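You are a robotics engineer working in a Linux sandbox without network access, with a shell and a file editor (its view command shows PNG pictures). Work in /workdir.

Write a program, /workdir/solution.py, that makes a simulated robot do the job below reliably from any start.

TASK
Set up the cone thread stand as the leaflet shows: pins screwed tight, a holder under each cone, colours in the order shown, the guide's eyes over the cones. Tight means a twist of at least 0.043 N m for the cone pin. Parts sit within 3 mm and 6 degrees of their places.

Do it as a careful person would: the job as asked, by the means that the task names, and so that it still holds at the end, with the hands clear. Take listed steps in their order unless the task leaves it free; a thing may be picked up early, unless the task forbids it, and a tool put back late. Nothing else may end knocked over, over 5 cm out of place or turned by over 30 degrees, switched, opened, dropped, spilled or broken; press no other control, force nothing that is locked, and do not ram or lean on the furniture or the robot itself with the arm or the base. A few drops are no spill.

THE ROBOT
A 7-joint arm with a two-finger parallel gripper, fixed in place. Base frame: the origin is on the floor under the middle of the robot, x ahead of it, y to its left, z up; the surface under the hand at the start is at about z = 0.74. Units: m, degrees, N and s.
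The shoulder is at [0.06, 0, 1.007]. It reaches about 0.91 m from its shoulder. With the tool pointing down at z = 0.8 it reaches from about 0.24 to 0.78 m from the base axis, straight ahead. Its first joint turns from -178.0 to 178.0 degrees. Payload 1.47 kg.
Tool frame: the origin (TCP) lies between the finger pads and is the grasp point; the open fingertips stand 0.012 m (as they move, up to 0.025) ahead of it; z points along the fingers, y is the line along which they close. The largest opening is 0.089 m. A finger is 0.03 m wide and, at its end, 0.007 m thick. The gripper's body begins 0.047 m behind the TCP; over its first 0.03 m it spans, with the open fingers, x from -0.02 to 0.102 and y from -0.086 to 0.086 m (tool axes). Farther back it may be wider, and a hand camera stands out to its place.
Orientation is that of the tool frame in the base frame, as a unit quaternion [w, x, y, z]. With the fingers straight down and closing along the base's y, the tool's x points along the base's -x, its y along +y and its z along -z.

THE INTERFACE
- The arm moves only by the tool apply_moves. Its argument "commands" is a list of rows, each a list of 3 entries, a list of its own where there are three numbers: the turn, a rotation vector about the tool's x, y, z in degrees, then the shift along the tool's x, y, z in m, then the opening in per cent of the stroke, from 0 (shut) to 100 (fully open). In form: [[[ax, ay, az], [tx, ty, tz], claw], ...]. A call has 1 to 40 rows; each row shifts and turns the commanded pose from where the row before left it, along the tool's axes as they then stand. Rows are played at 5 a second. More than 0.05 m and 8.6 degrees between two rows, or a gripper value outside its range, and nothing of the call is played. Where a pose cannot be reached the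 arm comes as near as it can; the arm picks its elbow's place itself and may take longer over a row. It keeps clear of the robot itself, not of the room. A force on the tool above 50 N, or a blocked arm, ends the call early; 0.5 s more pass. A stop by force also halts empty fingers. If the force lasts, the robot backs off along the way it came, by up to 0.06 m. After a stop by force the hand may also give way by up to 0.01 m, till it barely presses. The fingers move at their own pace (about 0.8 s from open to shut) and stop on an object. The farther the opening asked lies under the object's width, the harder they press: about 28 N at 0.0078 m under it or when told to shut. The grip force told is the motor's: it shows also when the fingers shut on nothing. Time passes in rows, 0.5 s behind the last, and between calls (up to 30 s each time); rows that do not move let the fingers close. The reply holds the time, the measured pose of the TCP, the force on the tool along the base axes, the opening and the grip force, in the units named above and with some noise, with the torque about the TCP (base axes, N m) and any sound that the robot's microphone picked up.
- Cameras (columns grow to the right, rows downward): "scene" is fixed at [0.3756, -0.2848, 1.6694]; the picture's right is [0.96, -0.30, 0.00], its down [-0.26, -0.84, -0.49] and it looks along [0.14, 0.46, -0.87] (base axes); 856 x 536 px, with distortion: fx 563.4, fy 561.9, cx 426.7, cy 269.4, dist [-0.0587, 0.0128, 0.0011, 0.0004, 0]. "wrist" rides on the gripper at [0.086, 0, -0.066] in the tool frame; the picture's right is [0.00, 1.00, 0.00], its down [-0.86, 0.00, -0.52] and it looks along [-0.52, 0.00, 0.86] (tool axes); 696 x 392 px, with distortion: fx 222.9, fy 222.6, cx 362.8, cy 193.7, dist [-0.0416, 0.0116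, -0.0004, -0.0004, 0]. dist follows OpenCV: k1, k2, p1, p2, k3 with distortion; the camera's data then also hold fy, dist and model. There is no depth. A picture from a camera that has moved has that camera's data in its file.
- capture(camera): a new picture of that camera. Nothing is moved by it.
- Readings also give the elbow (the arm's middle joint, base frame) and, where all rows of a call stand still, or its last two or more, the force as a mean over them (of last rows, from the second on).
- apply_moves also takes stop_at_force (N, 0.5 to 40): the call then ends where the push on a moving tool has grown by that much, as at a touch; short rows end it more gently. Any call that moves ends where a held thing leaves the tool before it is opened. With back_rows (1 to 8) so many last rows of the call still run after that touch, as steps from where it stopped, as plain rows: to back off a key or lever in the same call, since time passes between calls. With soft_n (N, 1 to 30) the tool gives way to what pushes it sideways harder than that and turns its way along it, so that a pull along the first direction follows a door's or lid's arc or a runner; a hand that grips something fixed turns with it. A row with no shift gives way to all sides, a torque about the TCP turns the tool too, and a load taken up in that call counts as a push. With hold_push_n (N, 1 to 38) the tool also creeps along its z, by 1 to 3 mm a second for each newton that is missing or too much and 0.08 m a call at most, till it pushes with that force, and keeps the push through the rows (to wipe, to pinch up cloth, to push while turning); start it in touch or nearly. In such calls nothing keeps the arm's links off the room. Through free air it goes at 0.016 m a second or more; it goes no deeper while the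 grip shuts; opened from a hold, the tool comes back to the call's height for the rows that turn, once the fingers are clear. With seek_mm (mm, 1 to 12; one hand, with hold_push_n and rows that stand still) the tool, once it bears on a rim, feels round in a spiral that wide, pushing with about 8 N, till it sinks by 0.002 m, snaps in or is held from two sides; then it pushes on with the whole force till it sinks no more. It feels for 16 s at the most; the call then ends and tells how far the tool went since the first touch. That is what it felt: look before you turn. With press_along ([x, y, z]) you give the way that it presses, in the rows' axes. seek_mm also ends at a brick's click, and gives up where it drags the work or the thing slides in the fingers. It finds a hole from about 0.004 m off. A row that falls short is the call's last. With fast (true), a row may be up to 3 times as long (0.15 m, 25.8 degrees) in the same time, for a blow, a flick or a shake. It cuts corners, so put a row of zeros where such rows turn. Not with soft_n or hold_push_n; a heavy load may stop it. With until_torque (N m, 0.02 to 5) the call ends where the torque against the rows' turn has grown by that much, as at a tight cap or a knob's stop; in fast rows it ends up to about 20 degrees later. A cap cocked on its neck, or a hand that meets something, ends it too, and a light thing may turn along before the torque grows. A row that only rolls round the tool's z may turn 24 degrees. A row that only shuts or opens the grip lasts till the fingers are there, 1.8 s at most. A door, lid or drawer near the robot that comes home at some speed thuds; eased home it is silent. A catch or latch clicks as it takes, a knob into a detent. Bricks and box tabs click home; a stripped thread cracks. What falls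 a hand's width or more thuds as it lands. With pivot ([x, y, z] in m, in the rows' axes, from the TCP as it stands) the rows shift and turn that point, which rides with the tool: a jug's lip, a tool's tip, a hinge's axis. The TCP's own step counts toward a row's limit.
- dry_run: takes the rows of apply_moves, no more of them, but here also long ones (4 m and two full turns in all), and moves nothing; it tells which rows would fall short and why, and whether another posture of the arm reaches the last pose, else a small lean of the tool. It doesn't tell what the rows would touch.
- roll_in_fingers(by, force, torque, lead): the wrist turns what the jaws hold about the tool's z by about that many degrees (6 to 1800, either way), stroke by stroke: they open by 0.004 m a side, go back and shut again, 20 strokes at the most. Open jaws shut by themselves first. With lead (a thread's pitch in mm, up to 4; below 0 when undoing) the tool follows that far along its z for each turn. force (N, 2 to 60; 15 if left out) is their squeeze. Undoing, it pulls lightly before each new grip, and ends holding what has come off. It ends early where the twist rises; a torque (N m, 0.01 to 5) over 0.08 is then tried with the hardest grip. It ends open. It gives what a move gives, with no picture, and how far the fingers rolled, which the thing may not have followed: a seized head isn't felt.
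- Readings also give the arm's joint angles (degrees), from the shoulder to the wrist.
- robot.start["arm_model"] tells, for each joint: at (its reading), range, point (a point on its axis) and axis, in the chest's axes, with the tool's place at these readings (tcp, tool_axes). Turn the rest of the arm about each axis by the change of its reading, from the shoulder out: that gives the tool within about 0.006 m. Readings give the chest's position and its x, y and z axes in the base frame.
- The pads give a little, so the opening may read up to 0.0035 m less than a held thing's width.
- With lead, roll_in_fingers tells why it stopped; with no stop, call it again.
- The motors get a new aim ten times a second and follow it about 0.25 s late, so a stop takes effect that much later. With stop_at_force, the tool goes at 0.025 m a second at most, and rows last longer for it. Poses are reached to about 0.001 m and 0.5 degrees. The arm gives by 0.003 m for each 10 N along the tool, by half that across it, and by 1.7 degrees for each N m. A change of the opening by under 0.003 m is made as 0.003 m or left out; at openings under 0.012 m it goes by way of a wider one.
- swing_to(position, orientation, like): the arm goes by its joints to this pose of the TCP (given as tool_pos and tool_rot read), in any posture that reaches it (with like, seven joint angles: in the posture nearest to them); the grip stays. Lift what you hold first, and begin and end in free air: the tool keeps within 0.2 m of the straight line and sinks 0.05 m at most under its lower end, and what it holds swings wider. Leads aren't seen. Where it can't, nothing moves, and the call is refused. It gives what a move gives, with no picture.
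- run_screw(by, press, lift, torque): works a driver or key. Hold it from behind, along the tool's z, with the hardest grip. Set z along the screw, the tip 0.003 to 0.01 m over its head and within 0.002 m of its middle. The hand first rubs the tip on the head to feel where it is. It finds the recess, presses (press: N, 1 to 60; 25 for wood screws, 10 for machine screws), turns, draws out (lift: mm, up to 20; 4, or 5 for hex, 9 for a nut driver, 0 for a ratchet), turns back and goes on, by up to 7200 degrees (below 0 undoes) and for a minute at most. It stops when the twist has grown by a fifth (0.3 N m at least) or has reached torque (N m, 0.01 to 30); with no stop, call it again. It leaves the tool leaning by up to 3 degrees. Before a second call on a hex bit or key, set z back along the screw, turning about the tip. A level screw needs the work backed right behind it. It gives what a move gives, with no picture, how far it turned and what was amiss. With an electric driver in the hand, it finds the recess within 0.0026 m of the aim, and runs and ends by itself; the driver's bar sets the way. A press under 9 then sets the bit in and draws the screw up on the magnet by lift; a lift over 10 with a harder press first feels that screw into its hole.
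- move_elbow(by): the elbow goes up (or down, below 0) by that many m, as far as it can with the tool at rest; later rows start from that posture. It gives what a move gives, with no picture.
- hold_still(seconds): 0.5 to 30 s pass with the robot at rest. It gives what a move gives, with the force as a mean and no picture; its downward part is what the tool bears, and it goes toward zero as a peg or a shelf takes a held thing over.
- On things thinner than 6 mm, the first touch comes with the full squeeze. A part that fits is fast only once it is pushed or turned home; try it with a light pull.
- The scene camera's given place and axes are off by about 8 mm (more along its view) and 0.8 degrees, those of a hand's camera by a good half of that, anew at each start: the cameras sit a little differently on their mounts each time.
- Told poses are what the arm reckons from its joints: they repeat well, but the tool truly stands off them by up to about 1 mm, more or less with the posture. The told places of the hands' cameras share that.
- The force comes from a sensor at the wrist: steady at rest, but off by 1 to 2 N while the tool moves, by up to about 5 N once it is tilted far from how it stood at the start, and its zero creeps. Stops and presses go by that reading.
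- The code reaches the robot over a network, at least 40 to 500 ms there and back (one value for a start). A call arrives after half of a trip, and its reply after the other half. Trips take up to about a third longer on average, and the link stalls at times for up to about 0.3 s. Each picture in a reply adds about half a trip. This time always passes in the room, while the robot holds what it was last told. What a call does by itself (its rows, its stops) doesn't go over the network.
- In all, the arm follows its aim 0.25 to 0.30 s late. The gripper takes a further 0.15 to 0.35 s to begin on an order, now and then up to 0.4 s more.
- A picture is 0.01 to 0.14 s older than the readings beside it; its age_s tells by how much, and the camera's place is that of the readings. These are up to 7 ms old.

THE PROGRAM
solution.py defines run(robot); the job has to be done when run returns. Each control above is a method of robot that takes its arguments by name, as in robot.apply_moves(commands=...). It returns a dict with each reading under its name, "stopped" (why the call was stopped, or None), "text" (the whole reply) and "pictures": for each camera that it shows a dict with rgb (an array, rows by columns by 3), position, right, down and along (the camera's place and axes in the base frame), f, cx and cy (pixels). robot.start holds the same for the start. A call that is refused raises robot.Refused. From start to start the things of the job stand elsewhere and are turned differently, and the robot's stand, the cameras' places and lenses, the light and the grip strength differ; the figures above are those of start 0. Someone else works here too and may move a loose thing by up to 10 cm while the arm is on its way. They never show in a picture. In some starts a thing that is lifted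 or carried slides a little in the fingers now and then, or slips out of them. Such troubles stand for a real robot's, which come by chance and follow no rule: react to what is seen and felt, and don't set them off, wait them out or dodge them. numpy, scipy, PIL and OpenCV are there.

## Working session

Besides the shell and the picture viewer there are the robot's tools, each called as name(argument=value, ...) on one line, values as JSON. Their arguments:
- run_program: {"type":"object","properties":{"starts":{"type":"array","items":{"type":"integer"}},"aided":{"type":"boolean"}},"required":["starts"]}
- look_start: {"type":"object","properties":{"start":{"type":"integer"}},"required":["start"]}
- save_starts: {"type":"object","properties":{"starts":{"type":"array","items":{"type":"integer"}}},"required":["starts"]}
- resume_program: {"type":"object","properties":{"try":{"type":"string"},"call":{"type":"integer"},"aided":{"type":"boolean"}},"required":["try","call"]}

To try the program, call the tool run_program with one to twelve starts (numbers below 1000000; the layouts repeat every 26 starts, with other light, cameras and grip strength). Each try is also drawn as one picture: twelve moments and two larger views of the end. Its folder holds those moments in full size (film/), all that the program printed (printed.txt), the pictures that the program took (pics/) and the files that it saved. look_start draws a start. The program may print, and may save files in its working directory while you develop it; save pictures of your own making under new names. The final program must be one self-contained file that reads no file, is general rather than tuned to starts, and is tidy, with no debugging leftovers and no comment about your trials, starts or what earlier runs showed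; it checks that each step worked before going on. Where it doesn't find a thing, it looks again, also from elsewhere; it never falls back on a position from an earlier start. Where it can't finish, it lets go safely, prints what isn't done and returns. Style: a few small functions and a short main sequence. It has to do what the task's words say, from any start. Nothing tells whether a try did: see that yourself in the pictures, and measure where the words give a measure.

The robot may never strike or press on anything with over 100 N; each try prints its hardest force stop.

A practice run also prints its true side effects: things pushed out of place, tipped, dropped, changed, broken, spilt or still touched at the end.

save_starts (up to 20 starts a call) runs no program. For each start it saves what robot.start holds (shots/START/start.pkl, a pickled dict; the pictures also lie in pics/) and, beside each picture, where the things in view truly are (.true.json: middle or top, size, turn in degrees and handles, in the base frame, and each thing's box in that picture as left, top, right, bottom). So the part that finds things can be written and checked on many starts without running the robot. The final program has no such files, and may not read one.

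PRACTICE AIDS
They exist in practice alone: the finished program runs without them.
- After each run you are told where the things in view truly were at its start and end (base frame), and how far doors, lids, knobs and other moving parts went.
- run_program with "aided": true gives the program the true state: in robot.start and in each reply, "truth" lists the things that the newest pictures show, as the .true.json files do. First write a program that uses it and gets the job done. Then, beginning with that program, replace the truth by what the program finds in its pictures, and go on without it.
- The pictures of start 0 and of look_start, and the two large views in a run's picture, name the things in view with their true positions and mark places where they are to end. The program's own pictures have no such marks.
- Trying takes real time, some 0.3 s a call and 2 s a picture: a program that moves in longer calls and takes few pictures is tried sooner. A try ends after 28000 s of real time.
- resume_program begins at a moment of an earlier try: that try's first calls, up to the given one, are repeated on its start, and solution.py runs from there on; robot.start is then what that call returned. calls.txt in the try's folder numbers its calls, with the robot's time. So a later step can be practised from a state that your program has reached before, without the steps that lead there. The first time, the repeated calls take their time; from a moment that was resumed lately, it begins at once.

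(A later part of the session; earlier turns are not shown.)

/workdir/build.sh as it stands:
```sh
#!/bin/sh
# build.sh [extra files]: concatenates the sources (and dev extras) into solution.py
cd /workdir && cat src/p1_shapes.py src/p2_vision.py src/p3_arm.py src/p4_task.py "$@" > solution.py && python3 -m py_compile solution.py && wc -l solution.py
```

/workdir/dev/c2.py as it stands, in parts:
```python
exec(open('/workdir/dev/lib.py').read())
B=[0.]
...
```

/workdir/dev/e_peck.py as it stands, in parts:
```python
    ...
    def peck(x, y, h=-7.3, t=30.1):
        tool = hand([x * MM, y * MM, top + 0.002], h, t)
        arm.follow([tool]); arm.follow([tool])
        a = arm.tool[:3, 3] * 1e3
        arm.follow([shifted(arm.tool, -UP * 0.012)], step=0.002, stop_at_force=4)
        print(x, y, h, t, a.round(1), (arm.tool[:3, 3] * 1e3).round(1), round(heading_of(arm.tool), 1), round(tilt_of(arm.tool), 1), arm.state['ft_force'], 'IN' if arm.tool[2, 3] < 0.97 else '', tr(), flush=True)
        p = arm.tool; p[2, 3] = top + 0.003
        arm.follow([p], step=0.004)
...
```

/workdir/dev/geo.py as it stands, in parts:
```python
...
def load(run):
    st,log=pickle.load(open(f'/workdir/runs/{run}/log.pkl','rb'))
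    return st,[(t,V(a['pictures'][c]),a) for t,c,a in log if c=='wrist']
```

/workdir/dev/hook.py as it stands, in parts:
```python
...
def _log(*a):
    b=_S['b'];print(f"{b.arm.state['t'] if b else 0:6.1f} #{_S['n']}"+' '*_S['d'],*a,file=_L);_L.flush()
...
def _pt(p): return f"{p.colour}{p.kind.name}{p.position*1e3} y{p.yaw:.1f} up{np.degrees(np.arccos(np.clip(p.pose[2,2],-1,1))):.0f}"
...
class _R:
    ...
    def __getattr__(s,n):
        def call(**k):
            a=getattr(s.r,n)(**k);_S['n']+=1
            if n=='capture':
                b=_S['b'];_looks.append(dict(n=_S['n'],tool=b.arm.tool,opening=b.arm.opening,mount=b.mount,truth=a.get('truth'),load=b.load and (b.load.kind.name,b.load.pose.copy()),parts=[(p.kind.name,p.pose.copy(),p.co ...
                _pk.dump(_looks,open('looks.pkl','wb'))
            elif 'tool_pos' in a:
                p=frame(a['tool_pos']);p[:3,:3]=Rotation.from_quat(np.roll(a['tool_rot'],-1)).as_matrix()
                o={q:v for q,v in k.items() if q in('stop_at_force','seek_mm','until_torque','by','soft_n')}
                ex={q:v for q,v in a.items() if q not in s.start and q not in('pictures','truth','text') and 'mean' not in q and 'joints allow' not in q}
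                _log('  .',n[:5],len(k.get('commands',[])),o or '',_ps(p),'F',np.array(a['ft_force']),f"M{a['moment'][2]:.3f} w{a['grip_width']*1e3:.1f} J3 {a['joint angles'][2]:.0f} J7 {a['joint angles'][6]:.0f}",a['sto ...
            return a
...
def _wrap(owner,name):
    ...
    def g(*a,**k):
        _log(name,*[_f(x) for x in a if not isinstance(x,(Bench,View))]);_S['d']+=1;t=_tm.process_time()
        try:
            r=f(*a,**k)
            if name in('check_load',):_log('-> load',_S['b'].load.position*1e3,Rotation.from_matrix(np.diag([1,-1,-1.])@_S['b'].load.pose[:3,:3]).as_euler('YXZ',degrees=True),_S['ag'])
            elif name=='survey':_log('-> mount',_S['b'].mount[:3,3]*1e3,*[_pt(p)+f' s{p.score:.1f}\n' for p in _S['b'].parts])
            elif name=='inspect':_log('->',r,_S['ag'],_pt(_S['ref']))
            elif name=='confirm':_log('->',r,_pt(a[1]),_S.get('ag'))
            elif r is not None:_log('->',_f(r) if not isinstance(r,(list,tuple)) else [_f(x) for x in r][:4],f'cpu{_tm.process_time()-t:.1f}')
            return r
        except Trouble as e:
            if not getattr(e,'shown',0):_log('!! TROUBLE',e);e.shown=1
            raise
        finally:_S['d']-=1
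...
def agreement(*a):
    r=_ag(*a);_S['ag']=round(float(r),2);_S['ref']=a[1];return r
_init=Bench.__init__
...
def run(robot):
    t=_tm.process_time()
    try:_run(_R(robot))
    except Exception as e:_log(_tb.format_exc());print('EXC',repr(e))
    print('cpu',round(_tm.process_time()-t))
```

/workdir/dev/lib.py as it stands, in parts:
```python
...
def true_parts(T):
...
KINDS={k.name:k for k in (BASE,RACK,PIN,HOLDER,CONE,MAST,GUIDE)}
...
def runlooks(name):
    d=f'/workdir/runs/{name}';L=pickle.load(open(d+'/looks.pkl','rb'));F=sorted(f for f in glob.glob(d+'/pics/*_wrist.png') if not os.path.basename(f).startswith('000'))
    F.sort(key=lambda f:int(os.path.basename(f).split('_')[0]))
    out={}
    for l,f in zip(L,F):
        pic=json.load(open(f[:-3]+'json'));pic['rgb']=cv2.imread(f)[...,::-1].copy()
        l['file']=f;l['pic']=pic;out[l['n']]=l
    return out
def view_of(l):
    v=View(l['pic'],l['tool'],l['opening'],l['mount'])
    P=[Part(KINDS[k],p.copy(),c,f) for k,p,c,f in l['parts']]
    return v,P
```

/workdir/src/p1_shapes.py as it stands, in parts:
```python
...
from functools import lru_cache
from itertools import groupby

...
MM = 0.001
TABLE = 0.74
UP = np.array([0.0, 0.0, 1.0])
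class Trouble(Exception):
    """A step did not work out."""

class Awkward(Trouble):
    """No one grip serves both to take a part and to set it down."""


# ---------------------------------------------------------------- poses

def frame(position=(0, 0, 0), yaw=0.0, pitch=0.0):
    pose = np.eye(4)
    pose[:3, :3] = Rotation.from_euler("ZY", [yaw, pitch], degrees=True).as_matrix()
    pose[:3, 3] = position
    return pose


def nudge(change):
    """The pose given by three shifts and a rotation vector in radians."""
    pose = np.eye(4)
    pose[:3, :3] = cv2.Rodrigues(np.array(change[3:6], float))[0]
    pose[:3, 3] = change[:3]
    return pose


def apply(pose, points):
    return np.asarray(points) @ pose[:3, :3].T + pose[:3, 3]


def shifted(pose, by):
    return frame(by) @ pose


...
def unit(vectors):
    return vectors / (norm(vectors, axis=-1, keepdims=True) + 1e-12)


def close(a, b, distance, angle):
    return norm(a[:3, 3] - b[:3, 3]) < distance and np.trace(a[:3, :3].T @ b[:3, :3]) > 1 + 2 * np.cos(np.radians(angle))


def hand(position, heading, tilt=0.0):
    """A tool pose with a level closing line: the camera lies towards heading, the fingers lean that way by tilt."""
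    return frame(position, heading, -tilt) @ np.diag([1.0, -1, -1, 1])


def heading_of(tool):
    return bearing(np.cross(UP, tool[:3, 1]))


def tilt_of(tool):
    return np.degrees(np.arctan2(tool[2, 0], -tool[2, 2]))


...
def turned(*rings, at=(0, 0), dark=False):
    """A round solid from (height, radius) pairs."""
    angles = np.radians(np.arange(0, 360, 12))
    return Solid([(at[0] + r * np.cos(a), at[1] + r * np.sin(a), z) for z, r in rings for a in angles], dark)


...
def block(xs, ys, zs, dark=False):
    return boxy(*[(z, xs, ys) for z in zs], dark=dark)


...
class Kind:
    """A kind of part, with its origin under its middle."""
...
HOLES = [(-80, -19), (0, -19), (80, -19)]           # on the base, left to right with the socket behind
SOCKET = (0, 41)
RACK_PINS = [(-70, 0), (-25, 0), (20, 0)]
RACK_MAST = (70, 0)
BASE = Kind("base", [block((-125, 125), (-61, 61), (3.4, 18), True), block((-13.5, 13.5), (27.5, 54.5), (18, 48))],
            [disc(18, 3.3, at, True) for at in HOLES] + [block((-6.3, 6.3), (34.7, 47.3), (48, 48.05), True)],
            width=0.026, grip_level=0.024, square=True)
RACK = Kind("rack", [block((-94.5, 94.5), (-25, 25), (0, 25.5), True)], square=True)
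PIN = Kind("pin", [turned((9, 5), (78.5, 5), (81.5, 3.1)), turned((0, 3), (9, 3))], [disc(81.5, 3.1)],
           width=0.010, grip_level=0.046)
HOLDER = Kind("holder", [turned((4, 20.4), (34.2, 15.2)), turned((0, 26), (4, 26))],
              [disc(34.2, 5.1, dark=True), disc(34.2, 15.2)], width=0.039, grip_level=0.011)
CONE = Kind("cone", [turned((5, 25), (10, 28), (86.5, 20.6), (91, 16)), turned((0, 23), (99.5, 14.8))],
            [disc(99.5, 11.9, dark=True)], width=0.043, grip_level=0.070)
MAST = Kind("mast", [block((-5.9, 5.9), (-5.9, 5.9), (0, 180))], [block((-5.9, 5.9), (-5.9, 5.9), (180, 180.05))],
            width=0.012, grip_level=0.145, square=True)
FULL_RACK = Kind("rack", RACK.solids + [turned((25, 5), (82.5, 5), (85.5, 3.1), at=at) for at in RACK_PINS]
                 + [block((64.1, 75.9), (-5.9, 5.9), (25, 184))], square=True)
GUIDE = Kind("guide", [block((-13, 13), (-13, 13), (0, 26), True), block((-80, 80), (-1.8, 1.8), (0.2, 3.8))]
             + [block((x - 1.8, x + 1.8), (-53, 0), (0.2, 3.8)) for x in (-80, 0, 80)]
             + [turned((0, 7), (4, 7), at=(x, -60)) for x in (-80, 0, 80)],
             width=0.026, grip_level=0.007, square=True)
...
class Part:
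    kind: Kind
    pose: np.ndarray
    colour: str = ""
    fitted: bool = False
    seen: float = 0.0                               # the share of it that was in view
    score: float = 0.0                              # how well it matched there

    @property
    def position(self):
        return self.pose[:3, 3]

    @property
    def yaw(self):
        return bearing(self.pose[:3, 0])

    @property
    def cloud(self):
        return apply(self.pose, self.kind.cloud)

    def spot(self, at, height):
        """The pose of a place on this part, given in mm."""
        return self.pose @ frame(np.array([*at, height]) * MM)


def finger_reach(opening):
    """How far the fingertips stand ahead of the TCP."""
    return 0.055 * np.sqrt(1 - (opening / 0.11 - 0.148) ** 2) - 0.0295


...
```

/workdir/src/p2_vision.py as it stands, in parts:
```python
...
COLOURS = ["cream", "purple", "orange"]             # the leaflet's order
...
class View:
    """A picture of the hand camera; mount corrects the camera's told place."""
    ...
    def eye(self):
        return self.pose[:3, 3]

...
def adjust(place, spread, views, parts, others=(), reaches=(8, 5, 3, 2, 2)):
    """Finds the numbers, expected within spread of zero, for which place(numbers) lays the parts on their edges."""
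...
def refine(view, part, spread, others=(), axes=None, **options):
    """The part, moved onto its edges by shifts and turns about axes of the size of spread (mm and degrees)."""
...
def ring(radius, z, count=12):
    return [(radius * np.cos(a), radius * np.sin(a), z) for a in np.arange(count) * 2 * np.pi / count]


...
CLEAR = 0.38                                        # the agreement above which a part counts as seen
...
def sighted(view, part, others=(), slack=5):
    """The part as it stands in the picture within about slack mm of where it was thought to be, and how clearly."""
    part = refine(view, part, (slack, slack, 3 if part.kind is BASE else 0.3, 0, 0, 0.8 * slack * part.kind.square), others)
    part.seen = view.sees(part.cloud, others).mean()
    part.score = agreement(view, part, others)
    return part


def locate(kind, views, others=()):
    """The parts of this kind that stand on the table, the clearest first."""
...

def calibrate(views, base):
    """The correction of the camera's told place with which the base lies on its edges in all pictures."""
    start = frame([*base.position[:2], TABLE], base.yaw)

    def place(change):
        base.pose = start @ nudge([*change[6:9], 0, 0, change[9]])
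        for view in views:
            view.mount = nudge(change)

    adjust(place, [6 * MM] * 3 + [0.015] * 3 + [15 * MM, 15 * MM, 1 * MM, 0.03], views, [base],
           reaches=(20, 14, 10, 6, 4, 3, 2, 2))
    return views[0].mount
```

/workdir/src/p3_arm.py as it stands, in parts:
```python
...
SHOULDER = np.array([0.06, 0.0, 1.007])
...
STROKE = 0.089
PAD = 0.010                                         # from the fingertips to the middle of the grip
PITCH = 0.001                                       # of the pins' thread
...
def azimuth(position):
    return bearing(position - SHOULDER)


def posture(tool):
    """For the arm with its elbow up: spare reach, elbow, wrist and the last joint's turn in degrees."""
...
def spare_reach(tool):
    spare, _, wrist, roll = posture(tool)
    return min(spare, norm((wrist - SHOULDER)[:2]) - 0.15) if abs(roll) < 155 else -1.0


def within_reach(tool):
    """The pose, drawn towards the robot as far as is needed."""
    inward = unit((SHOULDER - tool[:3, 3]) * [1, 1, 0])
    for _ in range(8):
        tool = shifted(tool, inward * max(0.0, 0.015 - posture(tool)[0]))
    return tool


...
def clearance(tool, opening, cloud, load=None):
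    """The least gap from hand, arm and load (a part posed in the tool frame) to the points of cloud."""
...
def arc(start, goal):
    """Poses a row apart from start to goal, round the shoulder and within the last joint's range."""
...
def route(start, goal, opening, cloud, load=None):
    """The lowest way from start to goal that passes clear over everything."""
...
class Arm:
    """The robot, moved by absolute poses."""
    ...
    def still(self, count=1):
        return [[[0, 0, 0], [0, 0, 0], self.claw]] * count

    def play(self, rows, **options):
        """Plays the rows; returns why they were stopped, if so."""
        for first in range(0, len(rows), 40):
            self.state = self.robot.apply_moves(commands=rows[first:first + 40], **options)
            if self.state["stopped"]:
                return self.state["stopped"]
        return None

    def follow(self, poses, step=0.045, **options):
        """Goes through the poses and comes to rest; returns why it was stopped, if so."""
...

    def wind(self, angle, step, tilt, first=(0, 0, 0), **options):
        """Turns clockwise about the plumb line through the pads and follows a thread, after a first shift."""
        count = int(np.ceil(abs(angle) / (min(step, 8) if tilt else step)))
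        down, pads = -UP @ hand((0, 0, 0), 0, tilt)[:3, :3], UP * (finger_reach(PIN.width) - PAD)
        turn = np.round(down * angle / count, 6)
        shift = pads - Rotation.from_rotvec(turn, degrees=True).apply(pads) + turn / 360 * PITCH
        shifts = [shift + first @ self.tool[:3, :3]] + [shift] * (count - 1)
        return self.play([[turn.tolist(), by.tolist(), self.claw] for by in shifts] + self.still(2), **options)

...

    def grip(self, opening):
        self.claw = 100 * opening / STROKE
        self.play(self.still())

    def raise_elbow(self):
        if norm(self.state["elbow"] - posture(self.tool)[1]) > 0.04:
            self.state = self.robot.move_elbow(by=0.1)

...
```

```bash
cd /workdir
python3 - <<'E'
import re
def sub(f,a,b):
    s=open(f).read();assert s.count(a)==1,(f,a,s.count(a));open(f,'w').write(s.replace(a,b))
f='src/p1_shapes.py'
sub(f,'''class Awkward(Trouble):
    """No one grip serves both to take a part and to set it down."""


''','')
sub(f,'''FULL_RACK = Kind("rack", RACK.solids + [turned((25, 5), (82.5, 5), (85.5, 3.1), at=at) for at in RACK_PINS]
                 + [block((64.1, 75.9), (-5.9, 5.9), (25, 184))], square=True)
''','''FULL_RACK = Kind("rack", RACK.solids + [turned((25, 5), (82.5, 5), (85.5, 3.1), at=at) for at in RACK_PINS]
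                 + [block((64.1, 75.9), (-5.9, 5.9), (25, 184))], square=True)
''')
sub(f,'''    fitted: bool = False
''','''    carrier: object = None                          # the rack or the base, if the part stands in one
''')
f='src/p2_vision.py'
sub(f,'''(slack, slack, 3 if part.kind is BASE else 0.3, 0, 0, 0.8 * slack * part.kind.square)''','''(slack, slack, 0, 0, 0, 0.8 * slack * part.kind.square)''')
s=open(f).read();i=s.index('def calibrate');s=s[:i]+'''def calibrate(views, base, others, reaches):
    """The correction of the camera's told place with which the base lies on its edges in all pictures."""
    start, mount = base.pose, views[-1].mount

    def place(change):
        base.pose = start @ nudge([*change[6:8], 0, 0, 0, change[8]])
        for view in views:
            view.mount = mount @ nudge(change)

    adjust(place, [6 * MM] * 3 + [0.015] * 3 + [15 * MM, 15 * MM, 0.03], views, [base], others, reaches)
    return views[-1].mount
''';open(f,'w').write(s)
f='src/p3_arm.py'
s=open(f).read();i=s.index('    def wind(');j=s.index('    def grip(')
s=s[:i]+'''    def wind(self, angle, tilt):
        """Turns clockwise about the plumb line through the pads, following the pins' thread."""
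        count = int(np.ceil(abs(angle) / (8 if tilt else 20)))
        down, pads = -UP @ hand((0, 0, 0), 0, tilt)[:3, :3], UP * (finger_reach(PIN.width) - PAD)
        turn = np.round(down * angle / count, 6)
        shift = pads - Rotation.from_rotvec(turn, degrees=True).apply(pads) + turn / 360 * PITCH
        self.play([[turn.tolist(), shift.tolist(), self.claw]] * count + self.still(2))

    def twist(self, about):
        """The torque against a clockwise turn about the plumb line through a point."""
        return self.state["moment"][2] - np.cross(about - self.tool[:3, 3], self.state["ft_force"])[2]

'''+s[j:];open(f,'w').write(s)
E
cat > src/p4_task.py <<'E'


# ---------------------------------------------------------------- choosing grips

TILTS = (0, 15, 30, 45, 60, -15, -30)
RISE = 0.055                                        # how far over a grip the hand stops and looks
ROOM = 0.028                                        # how much wider than a part the fingers open
SEATS = {PIN: (15, 3), HOLDER: (18, 72), CONE: (22, 68), MAST: (18, 30), GUIDE: (178, 20)}  # foot's height, depth
THREAD = 0.006                                      # how far a pin is screwed down
TIGHT = 0.043                                       # N m


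def grip_pose(part, turn, tilt):
    """The tool pose that takes a standing part, turned against it by turn."""
    lean = np.radians(tilt)
    level = part.kind.grip_level + PAD * np.cos(lean) + 0.015 * abs(np.sin(lean))
    tool = hand(part.position + UP * level, part.yaw + turn, tilt)
    return tool @ frame([0, 0, PAD - finger_reach(part.kind.width)])


def hover(kind):
    """How far over its seat a part is held to be looked at."""
    return (SEATS[kind][1] + 18) * MM


def strain(tool, rise, opening, cloud):
    """How awkward it is to come straight down to the pose from rise above it; infinite where it can't be done."""
    spare = min(spare_reach(tool), spare_reach(shifted(tool, UP * rise)))
    if spare < 0.004:
        return np.inf
    cloud = cloud[norm(cloud[:, :2] - tool[:2, 3], axis=1) < 0.3]
    gap = 0.04
    for height in (0, 0.025, 0.05, 0.08, 0.12):
        pose = shifted(tool, UP * height)
        gap = min(gap, clearance(pose if height < rise else within_reach(pose), opening, cloud))
        if gap < 0.003:
            return np.inf
    return 0.012 / spare + 0.02 / gap + (posture(tool)[3] / 150) ** 2


def best_grip(part, goals, cloud):
    """The strain, turn and tilt with which the part is best taken and set down at one of goals.

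    A square part may be taken a little askew, as the closing fingers turn it straight.
    """
    opening, placing = part.kind.width + ROOM, {}

    def setting_down(tool):
        key = round(heading_of(tool)) % 360, round(tilt_of(tool))
        if key not in placing:
            placing[key] = strain(tool, hover(part.kind), opening, cloud)
        return placing[key]

    best = np.inf, 0, 0
    skews = (0, -10, 10) if part.kind is GUIDE and not part.carrier else (0,)
    for skew, tilt, turn in product(skews, TILTS, range(0, 360, 90 if part.kind.square else 15)):
        cost = (tilt / 25) ** 2 + 0.5 * (tilt < 0) + 0.3 * abs(skew)
        if cost + 1 < best[0]:
            cost += strain(grip_pose(part, turn + skew, tilt), RISE, opening, cloud)
        if cost + 1 < best[0]:
            cost += min(setting_down(grip_pose(replace(part, pose=goal), turn, tilt)) for goal in goals)
            best = min(best, (cost, turn + skew, tilt))
    return best


def best_stroke(pin, cloud):
    """The tilt, the first turn and the span of the widest stroke with which the hand can screw the pin."""
    turns, strokes = azimuth(pin.position) - pin.yaw + np.arange(140, -141, -10), []
    for tilt in (0, 8, 15, 22, 30):
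        poses = [grip_pose(pin, turn, tilt) for turn in turns]
        free = [min(spare_reach(pose), clearance(pose, PIN.width + ROOM, cloud)) > 0.01 for pose in poses]
        for fits, run in groupby(zip(free, turns, poses), lambda entry: entry[0]):
            run = list(run)
            while fits and run and strain(run[0][2], RISE, PIN.width + ROOM, cloud) == np.inf:
                run.pop(0)
            if fits and len(run) > 3:
                strokes.append((tilt, run[0][1], run[0][1] - run[-1][1]))
    if not strokes:
        raise Trouble("there is no room to turn the pin")
    return max(strokes, key=lambda stroke: stroke[2] * (1 if stroke[0] else 2) - 2 * stroke[0])


# ---------------------------------------------------------------- the bench

def overlook(around, radius=0.52):
    return hand([*(SHOULDER + radius * frame(yaw=around)[:3, 0])[:2], TABLE + 0.32], around, 28)


OVERLOOKS = [overlook(around, radius) for around in range(-45, 100, 18) for radius in (0.42, 0.6)]


class Bench:
    """The arm, and what it knows of the parts."""

    def __init__(self, robot):
        self.arm, self.mount = Arm(robot), np.eye(4)
        self.parts, self.base = [], None
        self.load = None                            # the part in the fingers, posed in the tool frame

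    def others(self, *parts):
        return [part for part in self.parts if part not in parts]

    def cloud(self, *without):
        return np.vstack([np.zeros((1, 3))] + [part.cloud for part in self.others(*without)])

    def look(self):
        picture = self.arm.robot.capture(camera="wrist")["pictures"]["wrist"]
        return View(picture, self.arm.tool, self.arm.opening, self.mount)

    def travel(self, tool, opening=None):
        arm = self.arm
        if opening:
            arm.claw = 100 * opening / STROKE
        way = [tool]
        if not close(arm.tool, tool, 0.012, 8):
            way = route(arm.tool, tool, max(arm.opening, opening or 0), self.cloud(), self.load)
        if arm.follow(way) or not close(arm.tool, tool, 0.008, 3):
            raise Trouble("the hand didn't get to its place")
        arm.raise_elbow()

    def survey(self):
        """Finds the base, works out from it how the camera sits, and then finds the other parts."""
        arm, views = self.arm, []
        arm.follow([shifted(arm.tool, UP * max(0.0, TABLE + 0.32 - arm.tool[2, 3]))])
        for around in sorted(range(-25, 90, 27), key=lambda around: around * np.sign(30 - azimuth(arm.tool[:3, 3]))):
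            (self.travel if views else arm.swing)(overlook(around))
            views.append(self.look())
        self.base = next(iter(locate(BASE, views)), None)
        if not self.base:
            raise Trouble("the base wasn't found")
        above = within_reach(hand(self.base.position * [1, 1, 0] + UP * (TABLE + 0.245), 0))[:3, 3]
        for turn in (-135, -45, 45, 135):
            arm.follow(arc(arm.tool, hand(above, azimuth(above) + turn)))
            views.append(self.look())
        calibrate(views[-4:], self.base, [], (20, 14, 10, 6, 4, 3))
        self.mount = calibrate(views, self.base, [], (4, 3, 2))
        self.parts = [self.base]
        for found in locate(FULL_RACK, views, self.parts)[:1]:
            rack = Part(RACK, found.pose)
            self.parts += [rack, Part(MAST, rack.spot(RACK_MAST, 4), carrier=rack)]
            self.parts += [Part(PIN, rack.spot(at, 4), carrier=rack) for at in RACK_PINS]
        for kind, count in ((CONE, 3), (HOLDER, 3), (GUIDE, 1)):
            self.parts += locate(kind, views, self.parts)[:count]
        self.mount = calibrate(views, self.base, self.others(self.base), (3, 2))

    def update(self, part, pose):
        """Takes the part's new pose; what stands in it goes with it."""
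        for other in self.parts:
            if other.carrier is part:
                other.pose = pose @ inv(part.pose) @ other.pose
        part.pose = pose

    def confirm(self, part, view, slack=5):
        """Whether the picture shows the part, or what it stands in, about where it should be; takes its place."""
        part = part.carrier or part
        held = [replace(self.load, pose=view.tool @ self.load.pose)] if self.load else []
        seen = sighted(view, part, self.others(part) + held, slack)
        if seen.score > CLEAR:
            self.update(part, seen.pose)
        return seen.score > CLEAR

    def search(self, part, view):
        """Looks for a part that isn't where it was thought to be: in the picture at hand, then from elsewhere."""
        part = part.carrier or part
        for tool in sorted(OVERLOOKS, key=lambda tool: norm(apply(tool, UP * 0.3) - part.position)) + [None]:
            for found in locate(FULL_RACK if part.kind is RACK else part.kind, [view]):
                if found.colour == part.colour and all(norm(found.position - other.position) > 0.025
                                                       for other in self.others(part) if not other.carrier):
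                    return self.update(part, found.pose)
            if tool is not None:
                self.travel(tool, None if self.load else STROKE)
                view = self.look()
        raise Trouble(f"the {part.kind.name} wasn't found")

    def reach_round(self, part, choose):
        """Brings the open fingers down round the part, with the turn and tilt that choose() gives."""
        for _ in range(5):
            turn, tilt = choose()
            self.travel(shifted(grip_pose(part, turn, tilt), UP * RISE), part.kind.width + ROOM)
            expected, view = part.pose, self.look()
            if not self.confirm(part, view):
                self.search(part, view)
            elif close(expected, part.pose, 0.01, 6):
                tool = grip_pose(part, turn, tilt)
                self.arm.follow([shifted(tool, UP * (RISE - 0.005))])
                if not self.arm.follow([tool], stop_at_force=8) and (part.carrier or self.confirm(part, self.look(), 2)):
                    if close(self.arm.tool, grip_pose(part, turn, tilt), 0.004, 4):
                        return turn
                self.arm.follow([shifted(tool, UP * RISE)])
        raise Trouble(f"the fingers didn't get round the {part.kind.name}")

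    def take(self, part, goals):
        """Grips and lifts the part in a way in which it can be set down at one of goals()."""
        def choose():
            cost, turn, tilt = best_grip(part, goals(), self.cloud(part))
            if cost == np.inf:
                raise Trouble(f"there is no way to take the {part.kind.name}")
            return turn, tilt

        turn = self.reach_round(part, choose)
        self.arm.grip(0)
        if abs(self.arm.opening - part.kind.width) > 0.004:
            self.let_go(part, part.pose)
            raise Trouble(f"the fingers missed the {part.kind.name}")
        if part.kind.square:
            part.pose = frame(part.position, heading_of(self.arm.tool) - 90 * round(turn / 90))
        self.load = replace(part, pose=inv(self.arm.tool) @ part.pose)
        self.load.pose[1, 3] = 0
        self.parts.remove(part)
        if self.arm.follow([shifted(self.arm.tool, UP * RISE)], step=0.015):
            raise Trouble(f"the {part.kind.name} didn't come up")

    def let_go(self, part, pose):
        """Opens the fingers and draws them off the part, which is then at the pose."""
        part.pose, self.parts, self.load = pose, self.others(part) + [part], None
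        self.arm.grip(part.kind.width + ROOM)
        self.arm.follow([shifted(self.arm.tool, UP * RISE)])

    def check_load(self, view):
        """Takes from the picture how the part now sits in the fingers, where it may have slid or turned."""
        held = replace(self.load, pose=view.tool @ self.load.pose)
        pads = frame(apply(view.tool, UP * (finger_reach(view.opening) - PAD)), heading_of(view.tool))
        fits = [refine(view, held, (1, 1, 0, 0, 0, 0), self.parts, pads, reaches=(4, 3, 2, 2))]
        for drop, pitch in product((0, 6, 12), (0, -6, 6)):
            slid = replace(held, pose=pads @ frame(-UP * drop * MM, 0, pitch) @ inv(pads) @ held.pose)
            fits.append(refine(view, slid, (3, 1, 4, 0, 4, 0), self.parts, pads))
        scores = [agreement(view, fit, self.parts) + 0.12 * (fit is fits[0]) for fit in fits]
        if max(scores) > CLEAR + 0.12:
            self.load.pose = inv(view.tool) @ fits[np.argmax(scores)].pose

    def aim(self, goals):
        """Holds the load over one of goals(); returns the tool pose that seats it there."""
        kind = self.load.kind
        for _ in range(5):
            tools = [goal @ inv(self.load.pose) for goal in goals()]
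            costs = [strain(tool, hover(kind), kind.width + ROOM, self.cloud()) for tool in tools]
            best = int(np.argmin([cost - 0.3 * close(self.arm.tool, tool, 0.2, 7) for cost, tool in zip(costs, tools)]))
            if costs[best] == np.inf:
                raise Trouble(f"the {kind.name} can't be brought to its place")
            self.travel(shifted(tools[best], UP * hover(kind)))
            view = self.look()
            self.check_load(view)
            if not self.confirm(self.base, view):
                self.search(self.base, view)
            elif close(goals()[best] @ inv(self.load.pose), tools[best], 0.005, 3):
                return goals()[best] @ inv(self.load.pose)
        raise Trouble(f"the {kind.name} couldn't be lined up")

    def lower(self, tool, start):
        """Lowers the load from start over the pose till it bears; returns how high over the pose the tool then is."""
        arm = self.arm
        arm.follow([shifted(arm.tool, UP * max(0.0, tool[2, 3] + start - arm.tool[2, 3])), shifted(tool, UP * start)], 0.015)
        if not arm.follow([shifted(tool, UP * (start - 0.003))], stop_at_force=4):
            arm.follow([shifted(tool, -UP * 0.005)], 0.003, stop_at_force=4)
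        if arm.opening < self.load.kind.width - 0.006:
            raise Trouble(f"the {self.load.kind.name} slipped out")
        return arm.tool[2, 3] - tool[2, 3]

    def seat(self, tool):
        """Lowers the load into its seat by touch, trying round about where it bears too early."""
        arm, kind = self.arm, self.load.kind
        depth, start = SEATS[kind][1] * MM, hover(kind)
        if kind is PIN:                             # its hole is shallow, so the rim's height is felt first
            beside = unit((SHOULDER - tool[:3, 3]) * [1, 1, 0]) * 0.006
            tool, start = shifted(tool, UP * (self.lower(shifted(tool, beside), start) - depth)), depth + 0.007
        for offset in [(0, 0, 0)] + ring(0.002, 0, 6):
            if self.lower(shifted(tool, offset), start) > min(depth / 2, 0.003):
                arm.play(arm.still(5), hold_push_n=8, seek_mm=2, press_along=(-UP @ arm.tool[:3, :3]).tolist())
            if arm.tool[2, 3] - tool[2, 3] < depth / 2:
                return
            start = arm.tool[2, 3] - tool[2, 3] + 0.007
        arm.follow([shifted(tool, UP * hover(kind))], 0.015)
        raise Trouble(f"the {kind.name} didn't go in")

    def inspect(self, part):
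        """Whether a picture, from here or from one side, shows the part at its place on the base."""
        for turn in (None, -40, 40):
            if turn:
                above = part.position + UP * (part.kind.height + 0.06)
                self.travel(within_reach(hand(above, azimuth(above) + turn, 20)), STROKE)
            view = self.look()
            self.confirm(self.base, view)
            seen = refine(view, part, (0.7, 0.7, 3, 1, 1, 2 * part.kind.square), self.others(part))
            if agreement(view, seen, self.others(part)) > CLEAR and close(seen.pose, part.pose, 0.004, 5):
                return True
        return False

    def fit(self, part, at, turns):
        """Takes a part and seats it at a place of the base, in one of the turns."""
        def goals():
            return [self.base.spot(at, SEATS[part.kind][0]) @ frame(yaw=turn) for turn in turns]

        for attempt in range(4):
            try:
                if not self.load:
                    self.take(part, goals)
                self.seat(self.aim(goals))
                self.let_go(part, goals()[0])
                part.carrier = self.base
                if part.kind is not PIN and not self.inspect(part):
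                    raise Trouble(f"the {part.kind.name} isn't at its place")
                return
            except Trouble:
                if attempt == 3 or (self.load and self.arm.opening < 0.005):
                    raise

    def stroke(self, pin, angle, tilt, steps=1):
        """Grips the pin, turns it and goes back with the fingers open; returns the twist after each step."""
        arm, start, twists = self.arm, self.arm.tool, []
        idle = arm.twist(pin.position)
        arm.grip(0)
        if abs(arm.opening - PIN.width) > 0.004:
            raise Trouble("the pin isn't between the fingers")
        for _ in range(steps):
            arm.wind(angle / steps, tilt)
            twists.append(arm.twist(pin.position))
        arm.grip(PIN.width + 0.014)
        idle = (idle + arm.twist(pin.position)) / 2
        arm.wind(-angle, tilt)
        return np.array(twists) - idle

    def screw(self, pin):
        """Runs the pin down its thread, then tightens it in short strokes till the fingers slip on it."""
        tilt, first, span = best_stroke(pin, self.cloud(pin))
        self.reach_round(pin, lambda: (first, tilt))
        start, left, firm = grip_pose(pin, first, tilt), 360 * THREAD / PITCH - 120, []
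        while left > -900:
            if not close(self.arm.tool, start, 0.0015, 2):
                self.arm.follow([start])
            angle = min(span, max(left, 50))
            twists = self.stroke(pin, angle, tilt, 1 if left > 0 else 5)
            if left <= 0 and np.median(twists) > 0.6 * TIGHT:
                firm.append(max(twists))
            left -= angle
            if len(firm) > 1 and max(firm) > 1.2 * TIGHT:
                return self.let_go(pin, shifted(pin.pose, -UP * THREAD))
        raise Trouble("the pin didn't get tight")

    def loose(self, kind, colour=""):
        for part in self.parts:
            if part.kind is kind and part.colour == colour and part.carrier is not self.base:
                return part
        if kind in (PIN, MAST):
            raise Trouble(f"no {kind.name} was found")
        part = Part(kind, frame([0.5, 0.2, TABLE]), colour)
        self.search(part, self.look())
        self.parts.append(part)
        return part

    def fit_guide(self, guide):
        """Where no grip serves to take the guide and set it on, it is first set on the mast another way round."""
        def effort(turn):
            parked = replace(guide, pose=goal @ frame(yaw=turn), carrier=self.base)
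            return best_grip(guide, [parked.pose], cloud)[0] + (turn and 20 + best_grip(parked, [goal], cloud)[0])

        goal, cloud = self.base.spot(SOCKET, SEATS[GUIDE][0]), self.cloud(guide)
        turn = min((0, 90, 180, 270), key=effort)
        if turn:
            self.fit(guide, SOCKET, [turn])
        self.fit(guide, SOCKET, [0])


def run(robot):
    bench, any_way = Bench(robot), range(0, 360, 15)
    bench.survey()
    for at in HOLES:
        pin = bench.loose(PIN)
        bench.fit(pin, at, any_way)
        bench.screw(pin)
    for at in HOLES:
        bench.fit(bench.loose(HOLDER), at, any_way)
    for at, colour in zip(HOLES, COLOURS):
        bench.fit(bench.loose(CONE, colour), at, any_way)
    bench.fit(bench.loose(MAST), SOCKET, (0, 90, 180, 270))
    bench.fit_guide(bench.loose(GUIDE))
E
sed -i 's/from itertools import groupby/from itertools import groupby, product/' src/p1_shapes.py
python3 - <<'E'
f='/workdir/dev/hook.py';s=open(f).read()
s=s.replace("p.colour,p.fitted)","p.colour,p.carrier and p.carrier.kind.name)")
s=s.replace("w{a['grip_width']*1e3:.1f} J3","w{a['grip_width']*1e3:.1f} g{a['finger_force']:.0f} J3")
s=s.replace("""if name in('check_load',):_log('-> load',_S['b'].load.position*1e3,Rotation.from_matrix(np.diag([1,-1,-1.])@_S['b'].load.pose[:3,:3]).as_euler('YXZ',degrees=True),_S['ag'])""",
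"""if name in('check_load',):
                b=_S['b'];w=b.arm.tool@b.load.pose;w0=b.arm.tool@l0
                _log('-> load moved',(w[:3,3]-w0[:3,3])*1e3,f'lean {np.degrees(np.arccos(min(1,w[2,2]))):.1f} y{b.load.position[1]*1e3:.1f}',_S['ags'][-10:],[(t['centre'],t['foot_top_z'],t['tilt']) for t in _looks[-1]['truth'] or [] if norm(np.array(t['centre'][:2])-w[:2,3])<.04 and b.load.kind.name in t['name'].split()[-1] and abs(t['foot_top_z'][0]-w[2,3])<.03],'est',w[:3,3]*1e3)
            elif name=='stroke':_log('->',(r*100).round())
            elif name=='lower':_log(f'-> {r*1e3:.1f}')""")
s=s.replace("            r=f(*a,**k)\n","            l0=_S['b'].load and _S['b'].load.pose.copy()\n            r=f(*a,**k)\n")
s=s.replace("_S['ref']=a[1];return r","_S['ref']=a[1];_S['ags']=_S.get('ags',[])[-20:]+[_S['ag']];return r")
s=s.replace("elif name=='confirm':_log('->',r,_pt(a[1]),_S.get('ag'))","elif name=='confirm':_log('->',r,_pt(a[1].carrier or a[1]),_S.get('ag'))")
s=s.replace("except Exception as e:_log(_tb.format_exc());print('EXC',repr(e))","except Exception as e:\n        _log(_tb.format_exc() if not isinstance(e,Trouble) else 'END '+repr(e));print('EXC',repr(e)[:100]);robot.hold_still(seconds=2);robot.capture(camera='scene');_S['b'].look()")
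s=s.replace("    print('cpu',round(_tm.process_time()-t))","    print('cpu',round(_tm.process_time()-t),'troubles',_S.get('tr',[]))")
s=s.replace("_log('!! TROUBLE',e);e.shown=1","_log('!! TROUBLE',e);e.shown=1;_S.setdefault('tr',[]).append((_S['n'],str(e)))")
s=s.replace("        _log(name,*[","        if name=='search':_S.setdefault('tr',[]).append((_S['n'],'search '+a[1].kind.name))\n        _log(name,*[")
open(f,'w').write(s)
f='/workdir/dev/lib.py';s=open(f).read()
s=s.replace("P=[Part(KINDS[k],p.copy(),c,f) for k,p,c,f in l['parts']]","P=[Part(KINDS[k],p.copy(),c) for k,p,c,f in l['parts']]\n    for p,(k,_,_,f) in zip(P,l['parts']):\n        if f:p.carrier=next(q for q in P if q.kind.name==('base' if f is True else f))")
open(f,'w').write(s)
E
./build.sh dev/hook.py; cat > dev/c3.py <<'E'
exec(open('/workdir/dev/lib.py').read())
np.set_printoptions(precision=2,suppress=True,linewidth=200)
for s in sys.argv[1:]:
    L=runlooks('013_start'+s);ns=sorted(L);VP=[view_of(L[n]) for n in ns]
    views=[v for v,_ in VP[:9]];base=locate(BASE,views[:5])[0];t=time.time()
    calibrate(views[-4:],base,[],(20,14,10,6,4,3));m=calibrate(views,base,[],(4,3,2));m=calibrate(views,base,VP[9][1][1:],(3,2))
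    print('start',s,m[:3,3]*1e3,np.degrees(Rotation.from_matrix(m[:3,:3]).as_rotvec()),round(time.time()-t,1))
    for n,(v,Q) in list(zip(ns,VP))[9:]:
        v.mount=m;l=L[n]
        rack=[p for p in Q if p.kind is RACK][0]
        if norm(v.tool[:2,3]-rack.position[:2])<.1:
            r=sighted(v,rack,[p for p in Q if p is not rack]);T=[p for p in true_parts(l['truth']) if p.kind in(PIN,MAST)]
            tp=min(T,key=lambda p:norm(p.position[:2]-v.tool[:2,3]))
            e=min([r.spot(at,4)[:3,3]-tp.position for at in RACK_PINS+[RACK_MAST]],key=norm)
            q=min([p for p in Q if p.kind is tp.kind],key=lambda p:norm(p.position-tp.position));q2=sighted(v,q,[p for p in Q if p is not q],2)
            print('  ',n,tp.kind.name,f'rack {r.score:.2f} seen {r.seen:.2f}',e[:2]*1e3,'self',(q2.position-tp.position)[:2]*1e3,f'{q2.score:.2f}')
        if l['load']:
            class A:pass
            b=Bench.__new__(Bench);b.parts=Q;b.load=Part(KINDS[l['load'][0]],l['load'][1].copy());l0=b.load.pose.copy();t=time.time()
            ags=[];_a=agreement
            def agreement(*a):
                r=_a(*a);ags.append(round(float(r),2));return r
            b.check_load(v);agreement=_a
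            print('  ',n,'load',b.load.kind.name,(b.load.pose-l0)[:3,3]*1e3,ags,round(time.time()-t,1))
E
OMP_NUM_THREADS=1 python3 dev/c3.py 10 2 6 7 & OMP_NUM_THREADS=1 python3 dev/c3.py 1 5 9 4 > tmp/o2; wait; cat tmp/o2
```

```text
1101 solution.py
start 10 [0.94 1.95 7.74] [ 0.03  0.51 -0.49] 0.2
   22 pin rack 0.70 seen 0.66 [-0.67  0.7 ] self [0.37 0.74] 0.64
   25 pin rack 0.67 seen 0.56 [-1.59  0.8 ] self [-0.39  0.7 ] 0.70
   29 pin rack 0.76 seen 0.80 [-9.27 80.37] self [-8.36 79.92] 0.84
   29 load pin [-0.65 -1.06 -0.01] [0.75, 0.62, 0.59, 0.76, 0.62, 0.42, 0.59, 0.39, 0.37, 0.58] 0.2
   36 pin rack 0.88 seen 0.72 [-1.34 81.18] self [0.01 0.5 ] 0.88
   39 pin rack 0.83 seen 0.62 [-6.7  81.52] self [1.11 1.  ] 0.54
   42 pin rack 0.86 seen 0.54 [-6.66 81.5 ] self [0.93 0.72] 0.72
   101 pin rack 0.61 seen 0.92 [-7.05 80.43] self [ 0.15 -0.01] 0.68
   103 pin rack 0.69 seen 0.77 [-0.5   0.75] self [-0.02  0.66] 0.80
   106 pin rack 0.68 seen 0.58 [-0.94  0.42] self [0.2  0.33] 0.81
   111 load pin [-1.37 -0.79 -0.01] [0.75, 0.77, 0.73, 0.78, 0.55, 0.34, 0.56, 0.56, 0.32, 0.58] 0.2
   393 pin rack 0.74 seen 0.70 [5.9  0.17] self [0.21 0.14] 0.72
   396 pin rack 0.79 seen 0.53 [ 5.86 -0.13] self [ 0.02 -0.28] 0.74
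   400 load pin [-0.41 -0.7  -0.11] [0.75, 0.76, 0.75, 0.75, 0.54, 0.43, 0.54, 0.61, 0.3, 0.58] 0.2
   464 pin rack 0.67 seen 0.94 [-6.55 80.42] self [3.16 0.48] 0.00
   464 load holder [-0.49 -0.55 -0.13] [0.8, 0.83, 0.83, 0.84, 0.84, 0.84, 0.84, 0.0, 0.0, 0.0] 0.4
   470 pin rack 0.64 seen 0.94 [-6.89 80.46] self [-1.96 -2.21] 0.49
   480 load holder [-0.16 -0.82 -0.04] [0.81, 0.82, 0.82, 0.82, 0.82, 0.82, 0.82, 0.0, 0.0, 0.0] 0.4
   496 load holder [-1.   -1.08 -0.27] [0.85, 0.87, 0.87, 0.86, 0.87, 0.4, 0.19, 0.17, 0.17, 0.0] 0.4
   511 pin rack 0.86 seen 0.88 [-1.33 80.78] self [1.48 0.29] 0.02
   511 load cone [-0.91 -0.82 -0.24] [0.86, 0.85, 0.84, 0.87, 0.87, 0.81, 0.86, 0.2, 0.21, 0.33] 0.4
   517 pin rack 0.78 seen 0.89 [-1.44 81.03] self [-0.25  0.82] 0.00
   526 load cone [ 0.45 -0.63  0.  ] [0.9, 0.89, 0.89, 0.9, 0.9, 0.83, 0.73, 0.08, 0.33, 0.21] 0.4
   541 load cone [-0.08 -0.5   0.  ] [0.91, 0.89, 0.89, 0.89, 0.89, 0.82, 0.45, 0.3, 0.28, 0.3] 0.4
   549 mast rack 0.66 seen 0.89 [5.42 0.85] self [-0.08  0.79] 0.78
   552 mast rack 0.64 seen 0.67 [5.37 0.75] self [-0.66  0.47] 0.79
   556 load mast [-0.41 -0.74 -0.12] [0.91, 0.93, 0.53, 0.93, 0.88, 0.55, 0.88, 0.88, 0.52, 0.88] 0.3
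   571 load guide [-0.98 -0.9  -0.57] [0.43, 0.43, 0.41, 0.29, 0.37, 0.39, 0.44, 0.34, 0.3, 0.11] 0.5
   573 load guide [-1.14 -0.61 -0.66] [0.43, 0.47, 0.47, 0.32, 0.41, 0.44, 0.42, 0.37, 0.41, 0.3] 0.5
   584 load guide [-0.47  0.23 -0.29] [0.51, 0.54, 0.46, 0.56, 0.34, 0.35, 0.34, 0.34, 0.36, 0.35] 0.5
   595 load guide [-0.28  0.46 -0.18] [0.48, 0.48, 0.48, 0.28, 0.43, 0.36, 0.32, 0.35, 0.42, 0.43] 0.5
start 2 [ 0.55 -1.71 -9.73] [ 0.36  0.02 -0.21] 0.2
   23 pin rack 0.91 seen 0.73 [-1.23 -0.72] self [-0.57  0.12] 0.52
   26 pin rack 0.82 seen 0.63 [-1.57 -1.22] self [-1.22 -0.75] 0.76
   30 load pin [-1.45 -0.66  0.  ] [0.55, 0.52, 0.42, 0.52, 0.35, 0.27, 0.29, 0.26, 0.16, 0.3] 0.2
   197 pin rack 0.92 seen 0.79 [4.08 3.93] self [-0.58 -0.75] 0.54
   200 pin rack 0.87 seen 0.65 [4.38 3.96] self [-0.74 -1.61] 0.64
   204 load pin [-1.97 -0.89  0.  ] [0.57, 0.6, 0.49, 0.54, 0.43, 0.41, 0.5, 0.36, 0.41, 0.36] 0.2
   206 load pin [-11.74   1.1   12.46] [0.48, 0.39, 0.38, 0.57, 0.5, 0.45, 0.6, 0.42, 0.42, 0.62] 0.2
   208 load pin [-1.81 -0.59 -0.01] [0.53, 0.44, 0.5, 0.44, 0.55, 0.49, 0.54, 0.41, 0.23, 0.56] 0.2
   318 pin rack 0.94 seen 0.72 [3.64 3.17] self [-1.22  4.92] 0.37
start 6 [ 6.15  0.69 -1.68] [ 0.01 -0.08  0.12] 0.2
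   23 pin rack 0.95 seen 0.69 [ 0.63 -1.53] self [ 1.38 -0.87] 0.59
   26 pin rack 0.82 seen 0.55 [ 0.66 -1.86] self [ 1.38 -1.2 ] 0.82
   30 load pin [-1.7   1.85  0.01] [0.68, 0.77, 0.72, 0.62, 0.69, 0.52, 0.63, 0.41, 0.44, 0.6] 0.2
start 7 [ -4.29   6.83 -15.13] [ 0.48 -0.14  0.37] 0.3
   22 pin rack 0.91 seen 0.71 [-1.61 -1.14] self [-0.87 -1.06] 0.76
   25 pin rack 0.81 seen 0.60 [-2.2  -1.24] self [-1.51 -1.03] 0.67
   29 load pin [-1.68  0.68 -0.01] [0.67, 0.66, 0.69, 0.57, 0.43, 0.32, 0.55, 0.25, 0.22, 0.47] 0.2
start 1 [ -2.37   4.43 -10.1 ] [ 0.14  0.22 -0.53] 0.2
   22 pin rack 0.97 seen 0.86 [-2.54  0.43] self [-2.03  0.63] 0.54
   25 pin rack 0.94 seen 0.71 [-3.05  0.1 ] self [-2.59  0.02] 0.83
   29 load pin [-1.02 -0.67 -0.28] [0.67, 0.67, 0.54, 0.67, 0.6, 0.53, 0.58, 0.4, 0.42, 0.63] 0.2
   189 pin rack 0.93 seen 0.79 [4.64 0.04] self [-2.23 -0.33] 0.61
   192 pin rack 0.80 seen 0.64 [-1.82 -0.07] self [-1.94 -0.24] 0.72
   196 load pin [-0.79 -0.54  0.  ] [0.77, 0.74, 0.52, 0.74, 0.59, 0.44, 0.61, 0.58, 0.42, 0.49] 0.2
   260 pin rack 0.94 seen 0.72 [ 3.99 -0.3 ] self [-1.61 -0.64] 0.81
   263 pin rack 0.99 seen 0.53 [ 3.99 -0.48] self [-1.93 -0.42] 0.77
   267 load pin [-0.79 -0.02 -0.21] [0.68, 0.61, 0.42, 0.68, 0.5, 0.41, 0.52, 0.53, 0.36, 0.67] 0.2
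   386 load holder [-0.86  0.32 -0.22] [0.82, 0.83, 0.82, 0.82, 0.82, 0.82, 0.83, 0.22, 0.11, 0.22] 0.3
   402 load holder [-0.76 -0.5  -0.2 ] [0.83, 0.83, 0.84, 0.83, 0.84, 0.84, 0.84, 0.12, 0.0, 0.0] 0.3
   418 load holder [-0.73 -0.22 -0.2 ] [0.83, 0.82, 0.83, 0.83, 0.83, 0.83, 0.83, 0.0, 0.11, 0.0] 0.3
   434 load cone [-0.65 -0.23 -0.18] [0.91, 0.91, 0.9, 0.9, 0.91, 0.91, 0.9, 0.34, 0.51, 0.35] 0.3
   449 load cone [-1.39  0.33 -0.01] [0.87, 0.87, 0.86, 0.86, 0.87, 0.87, 0.87, 0.32, 0.31, 0.33] 0.3
   464 load cone [-0.86  0.07  0.  ] [0.92, 0.93, 0.92, 0.93, 0.93, 0.93, 0.93, 0.33, 0.15, 0.33] 0.3
   472 mast rack 0.83 seen 0.94 [7.95 0.56] self [-3.59  0.29] 0.73
   475 mast rack 0.92 seen 0.87 [6.74 0.55] self [-2.89  0.38] 0.75
   479 load mast [-0.24  1.26 -0.14] [0.74, 0.66, 0.27, 0.73, 0.67, 0.29, 0.71, 0.66, 0.1, 0.58] 0.3
   494 load guide [-1.58 -0.67 -0.42] [0.68, 0.57, 0.49, 0.57, 0.57, 0.18, 0.48, 0.0, 0.16, 0.49] 0.6
start 5 [0.09 0.28 1.11] [-0.28  0.42 -0.03] 0.2
   22 pin rack 0.96 seen 0.66 [-2.12 -0.34] self [-1.16 -0.2 ] 0.54
   25 pin rack 0.86 seen 0.57 [-2.71 -0.53] self [-1.9  -0.46] 0.80
   29 load pin [-0.54  0.91  0.  ] [0.62, 0.61, 0.64, 0.5, 0.47, 0.33, 0.45, 0.38, 0.18, 0.4] 0.2
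   101 pin rack 0.87 seen 0.78 [-1.83 -0.51] self [-1.09 -0.68] 0.53
   104 pin rack 0.91 seen 0.59 [-2.64 -0.71] self [-1.38 -0.85] 0.75
   108 load pin [-0.54  0.64 -0.  ] [0.65, 0.69, 0.65, 0.51, 0.58, 0.43, 0.53, 0.51, 0.43, 0.51] 0.2
   190 pin rack 0.95 seen 0.71 [ 4.65 -1.02] self [-1.3  -0.99] 0.57
   193 pin rack 0.98 seen 0.52 [ 4.73 -1.17] self [-1.48 -1.33] 0.68
   197 load pin [-0.38  0.45 -0.1 ] [0.62, 0.62, 0.24, 0.54, 0.55, 0.42, 0.44, 0.37, 0.29, 0.41] 0.2
start 9 [-2.06 -4.99 -3.37] [-0.22  0.24 -0.51] 0.3
   22 pin rack 0.55 seen 0.71 [-0.53 -0.11] self [0.13 0.14] 0.57
   25 pin rack 0.59 seen 0.69 [-0.76  0.39] self [-0.36  0.33] 0.75
   30 load pin [-0.89  0.35 -0.24] [0.59, 0.42, 0.47, 0.45, 0.26, 0.33, 0.34, 0.3, 0.33, 0.34] 0.2
   91 pin rack 0.61 seen 0.75 [-0.07  0.18] self [0.36 0.09] 0.79
   94 pin rack 0.58 seen 0.63 [-0.55  0.06] self [ 0.24 -0.06] 0.79
   98 pin rack 0.48 seen 0.59 [ 7.98 72.34] self [80.26 -5.12] 0.83
   98 load pin [-1.28  0.95  0.01] [0.79, 0.82, 0.79, 0.79, 0.62, 0.41, 0.6, 0.34, 0.36, 0.57] 0.2
   104 pin rack 0.56 seen 0.47 [12.94 67.59] self [ 0.73 -0.43] 0.84
start 4 [ 4.91 -2.3  -5.7 ] [ 0.88  0.47 -0.24] 0.2
   22 pin rack 0.82 seen 0.72 [-1.   -0.18] self [-0.62 -0.08] 0.68
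   25 pin rack 0.81 seen 0.56 [-1.7  -0.34] self [-0.87 -0.3 ] 0.73
   29 load pin [-1.76  0.63  0.  ] [0.65, 0.67, 0.7, 0.68, 0.56, 0.46, 0.56, 0.42, 0.35, 0.58] 0.2
```

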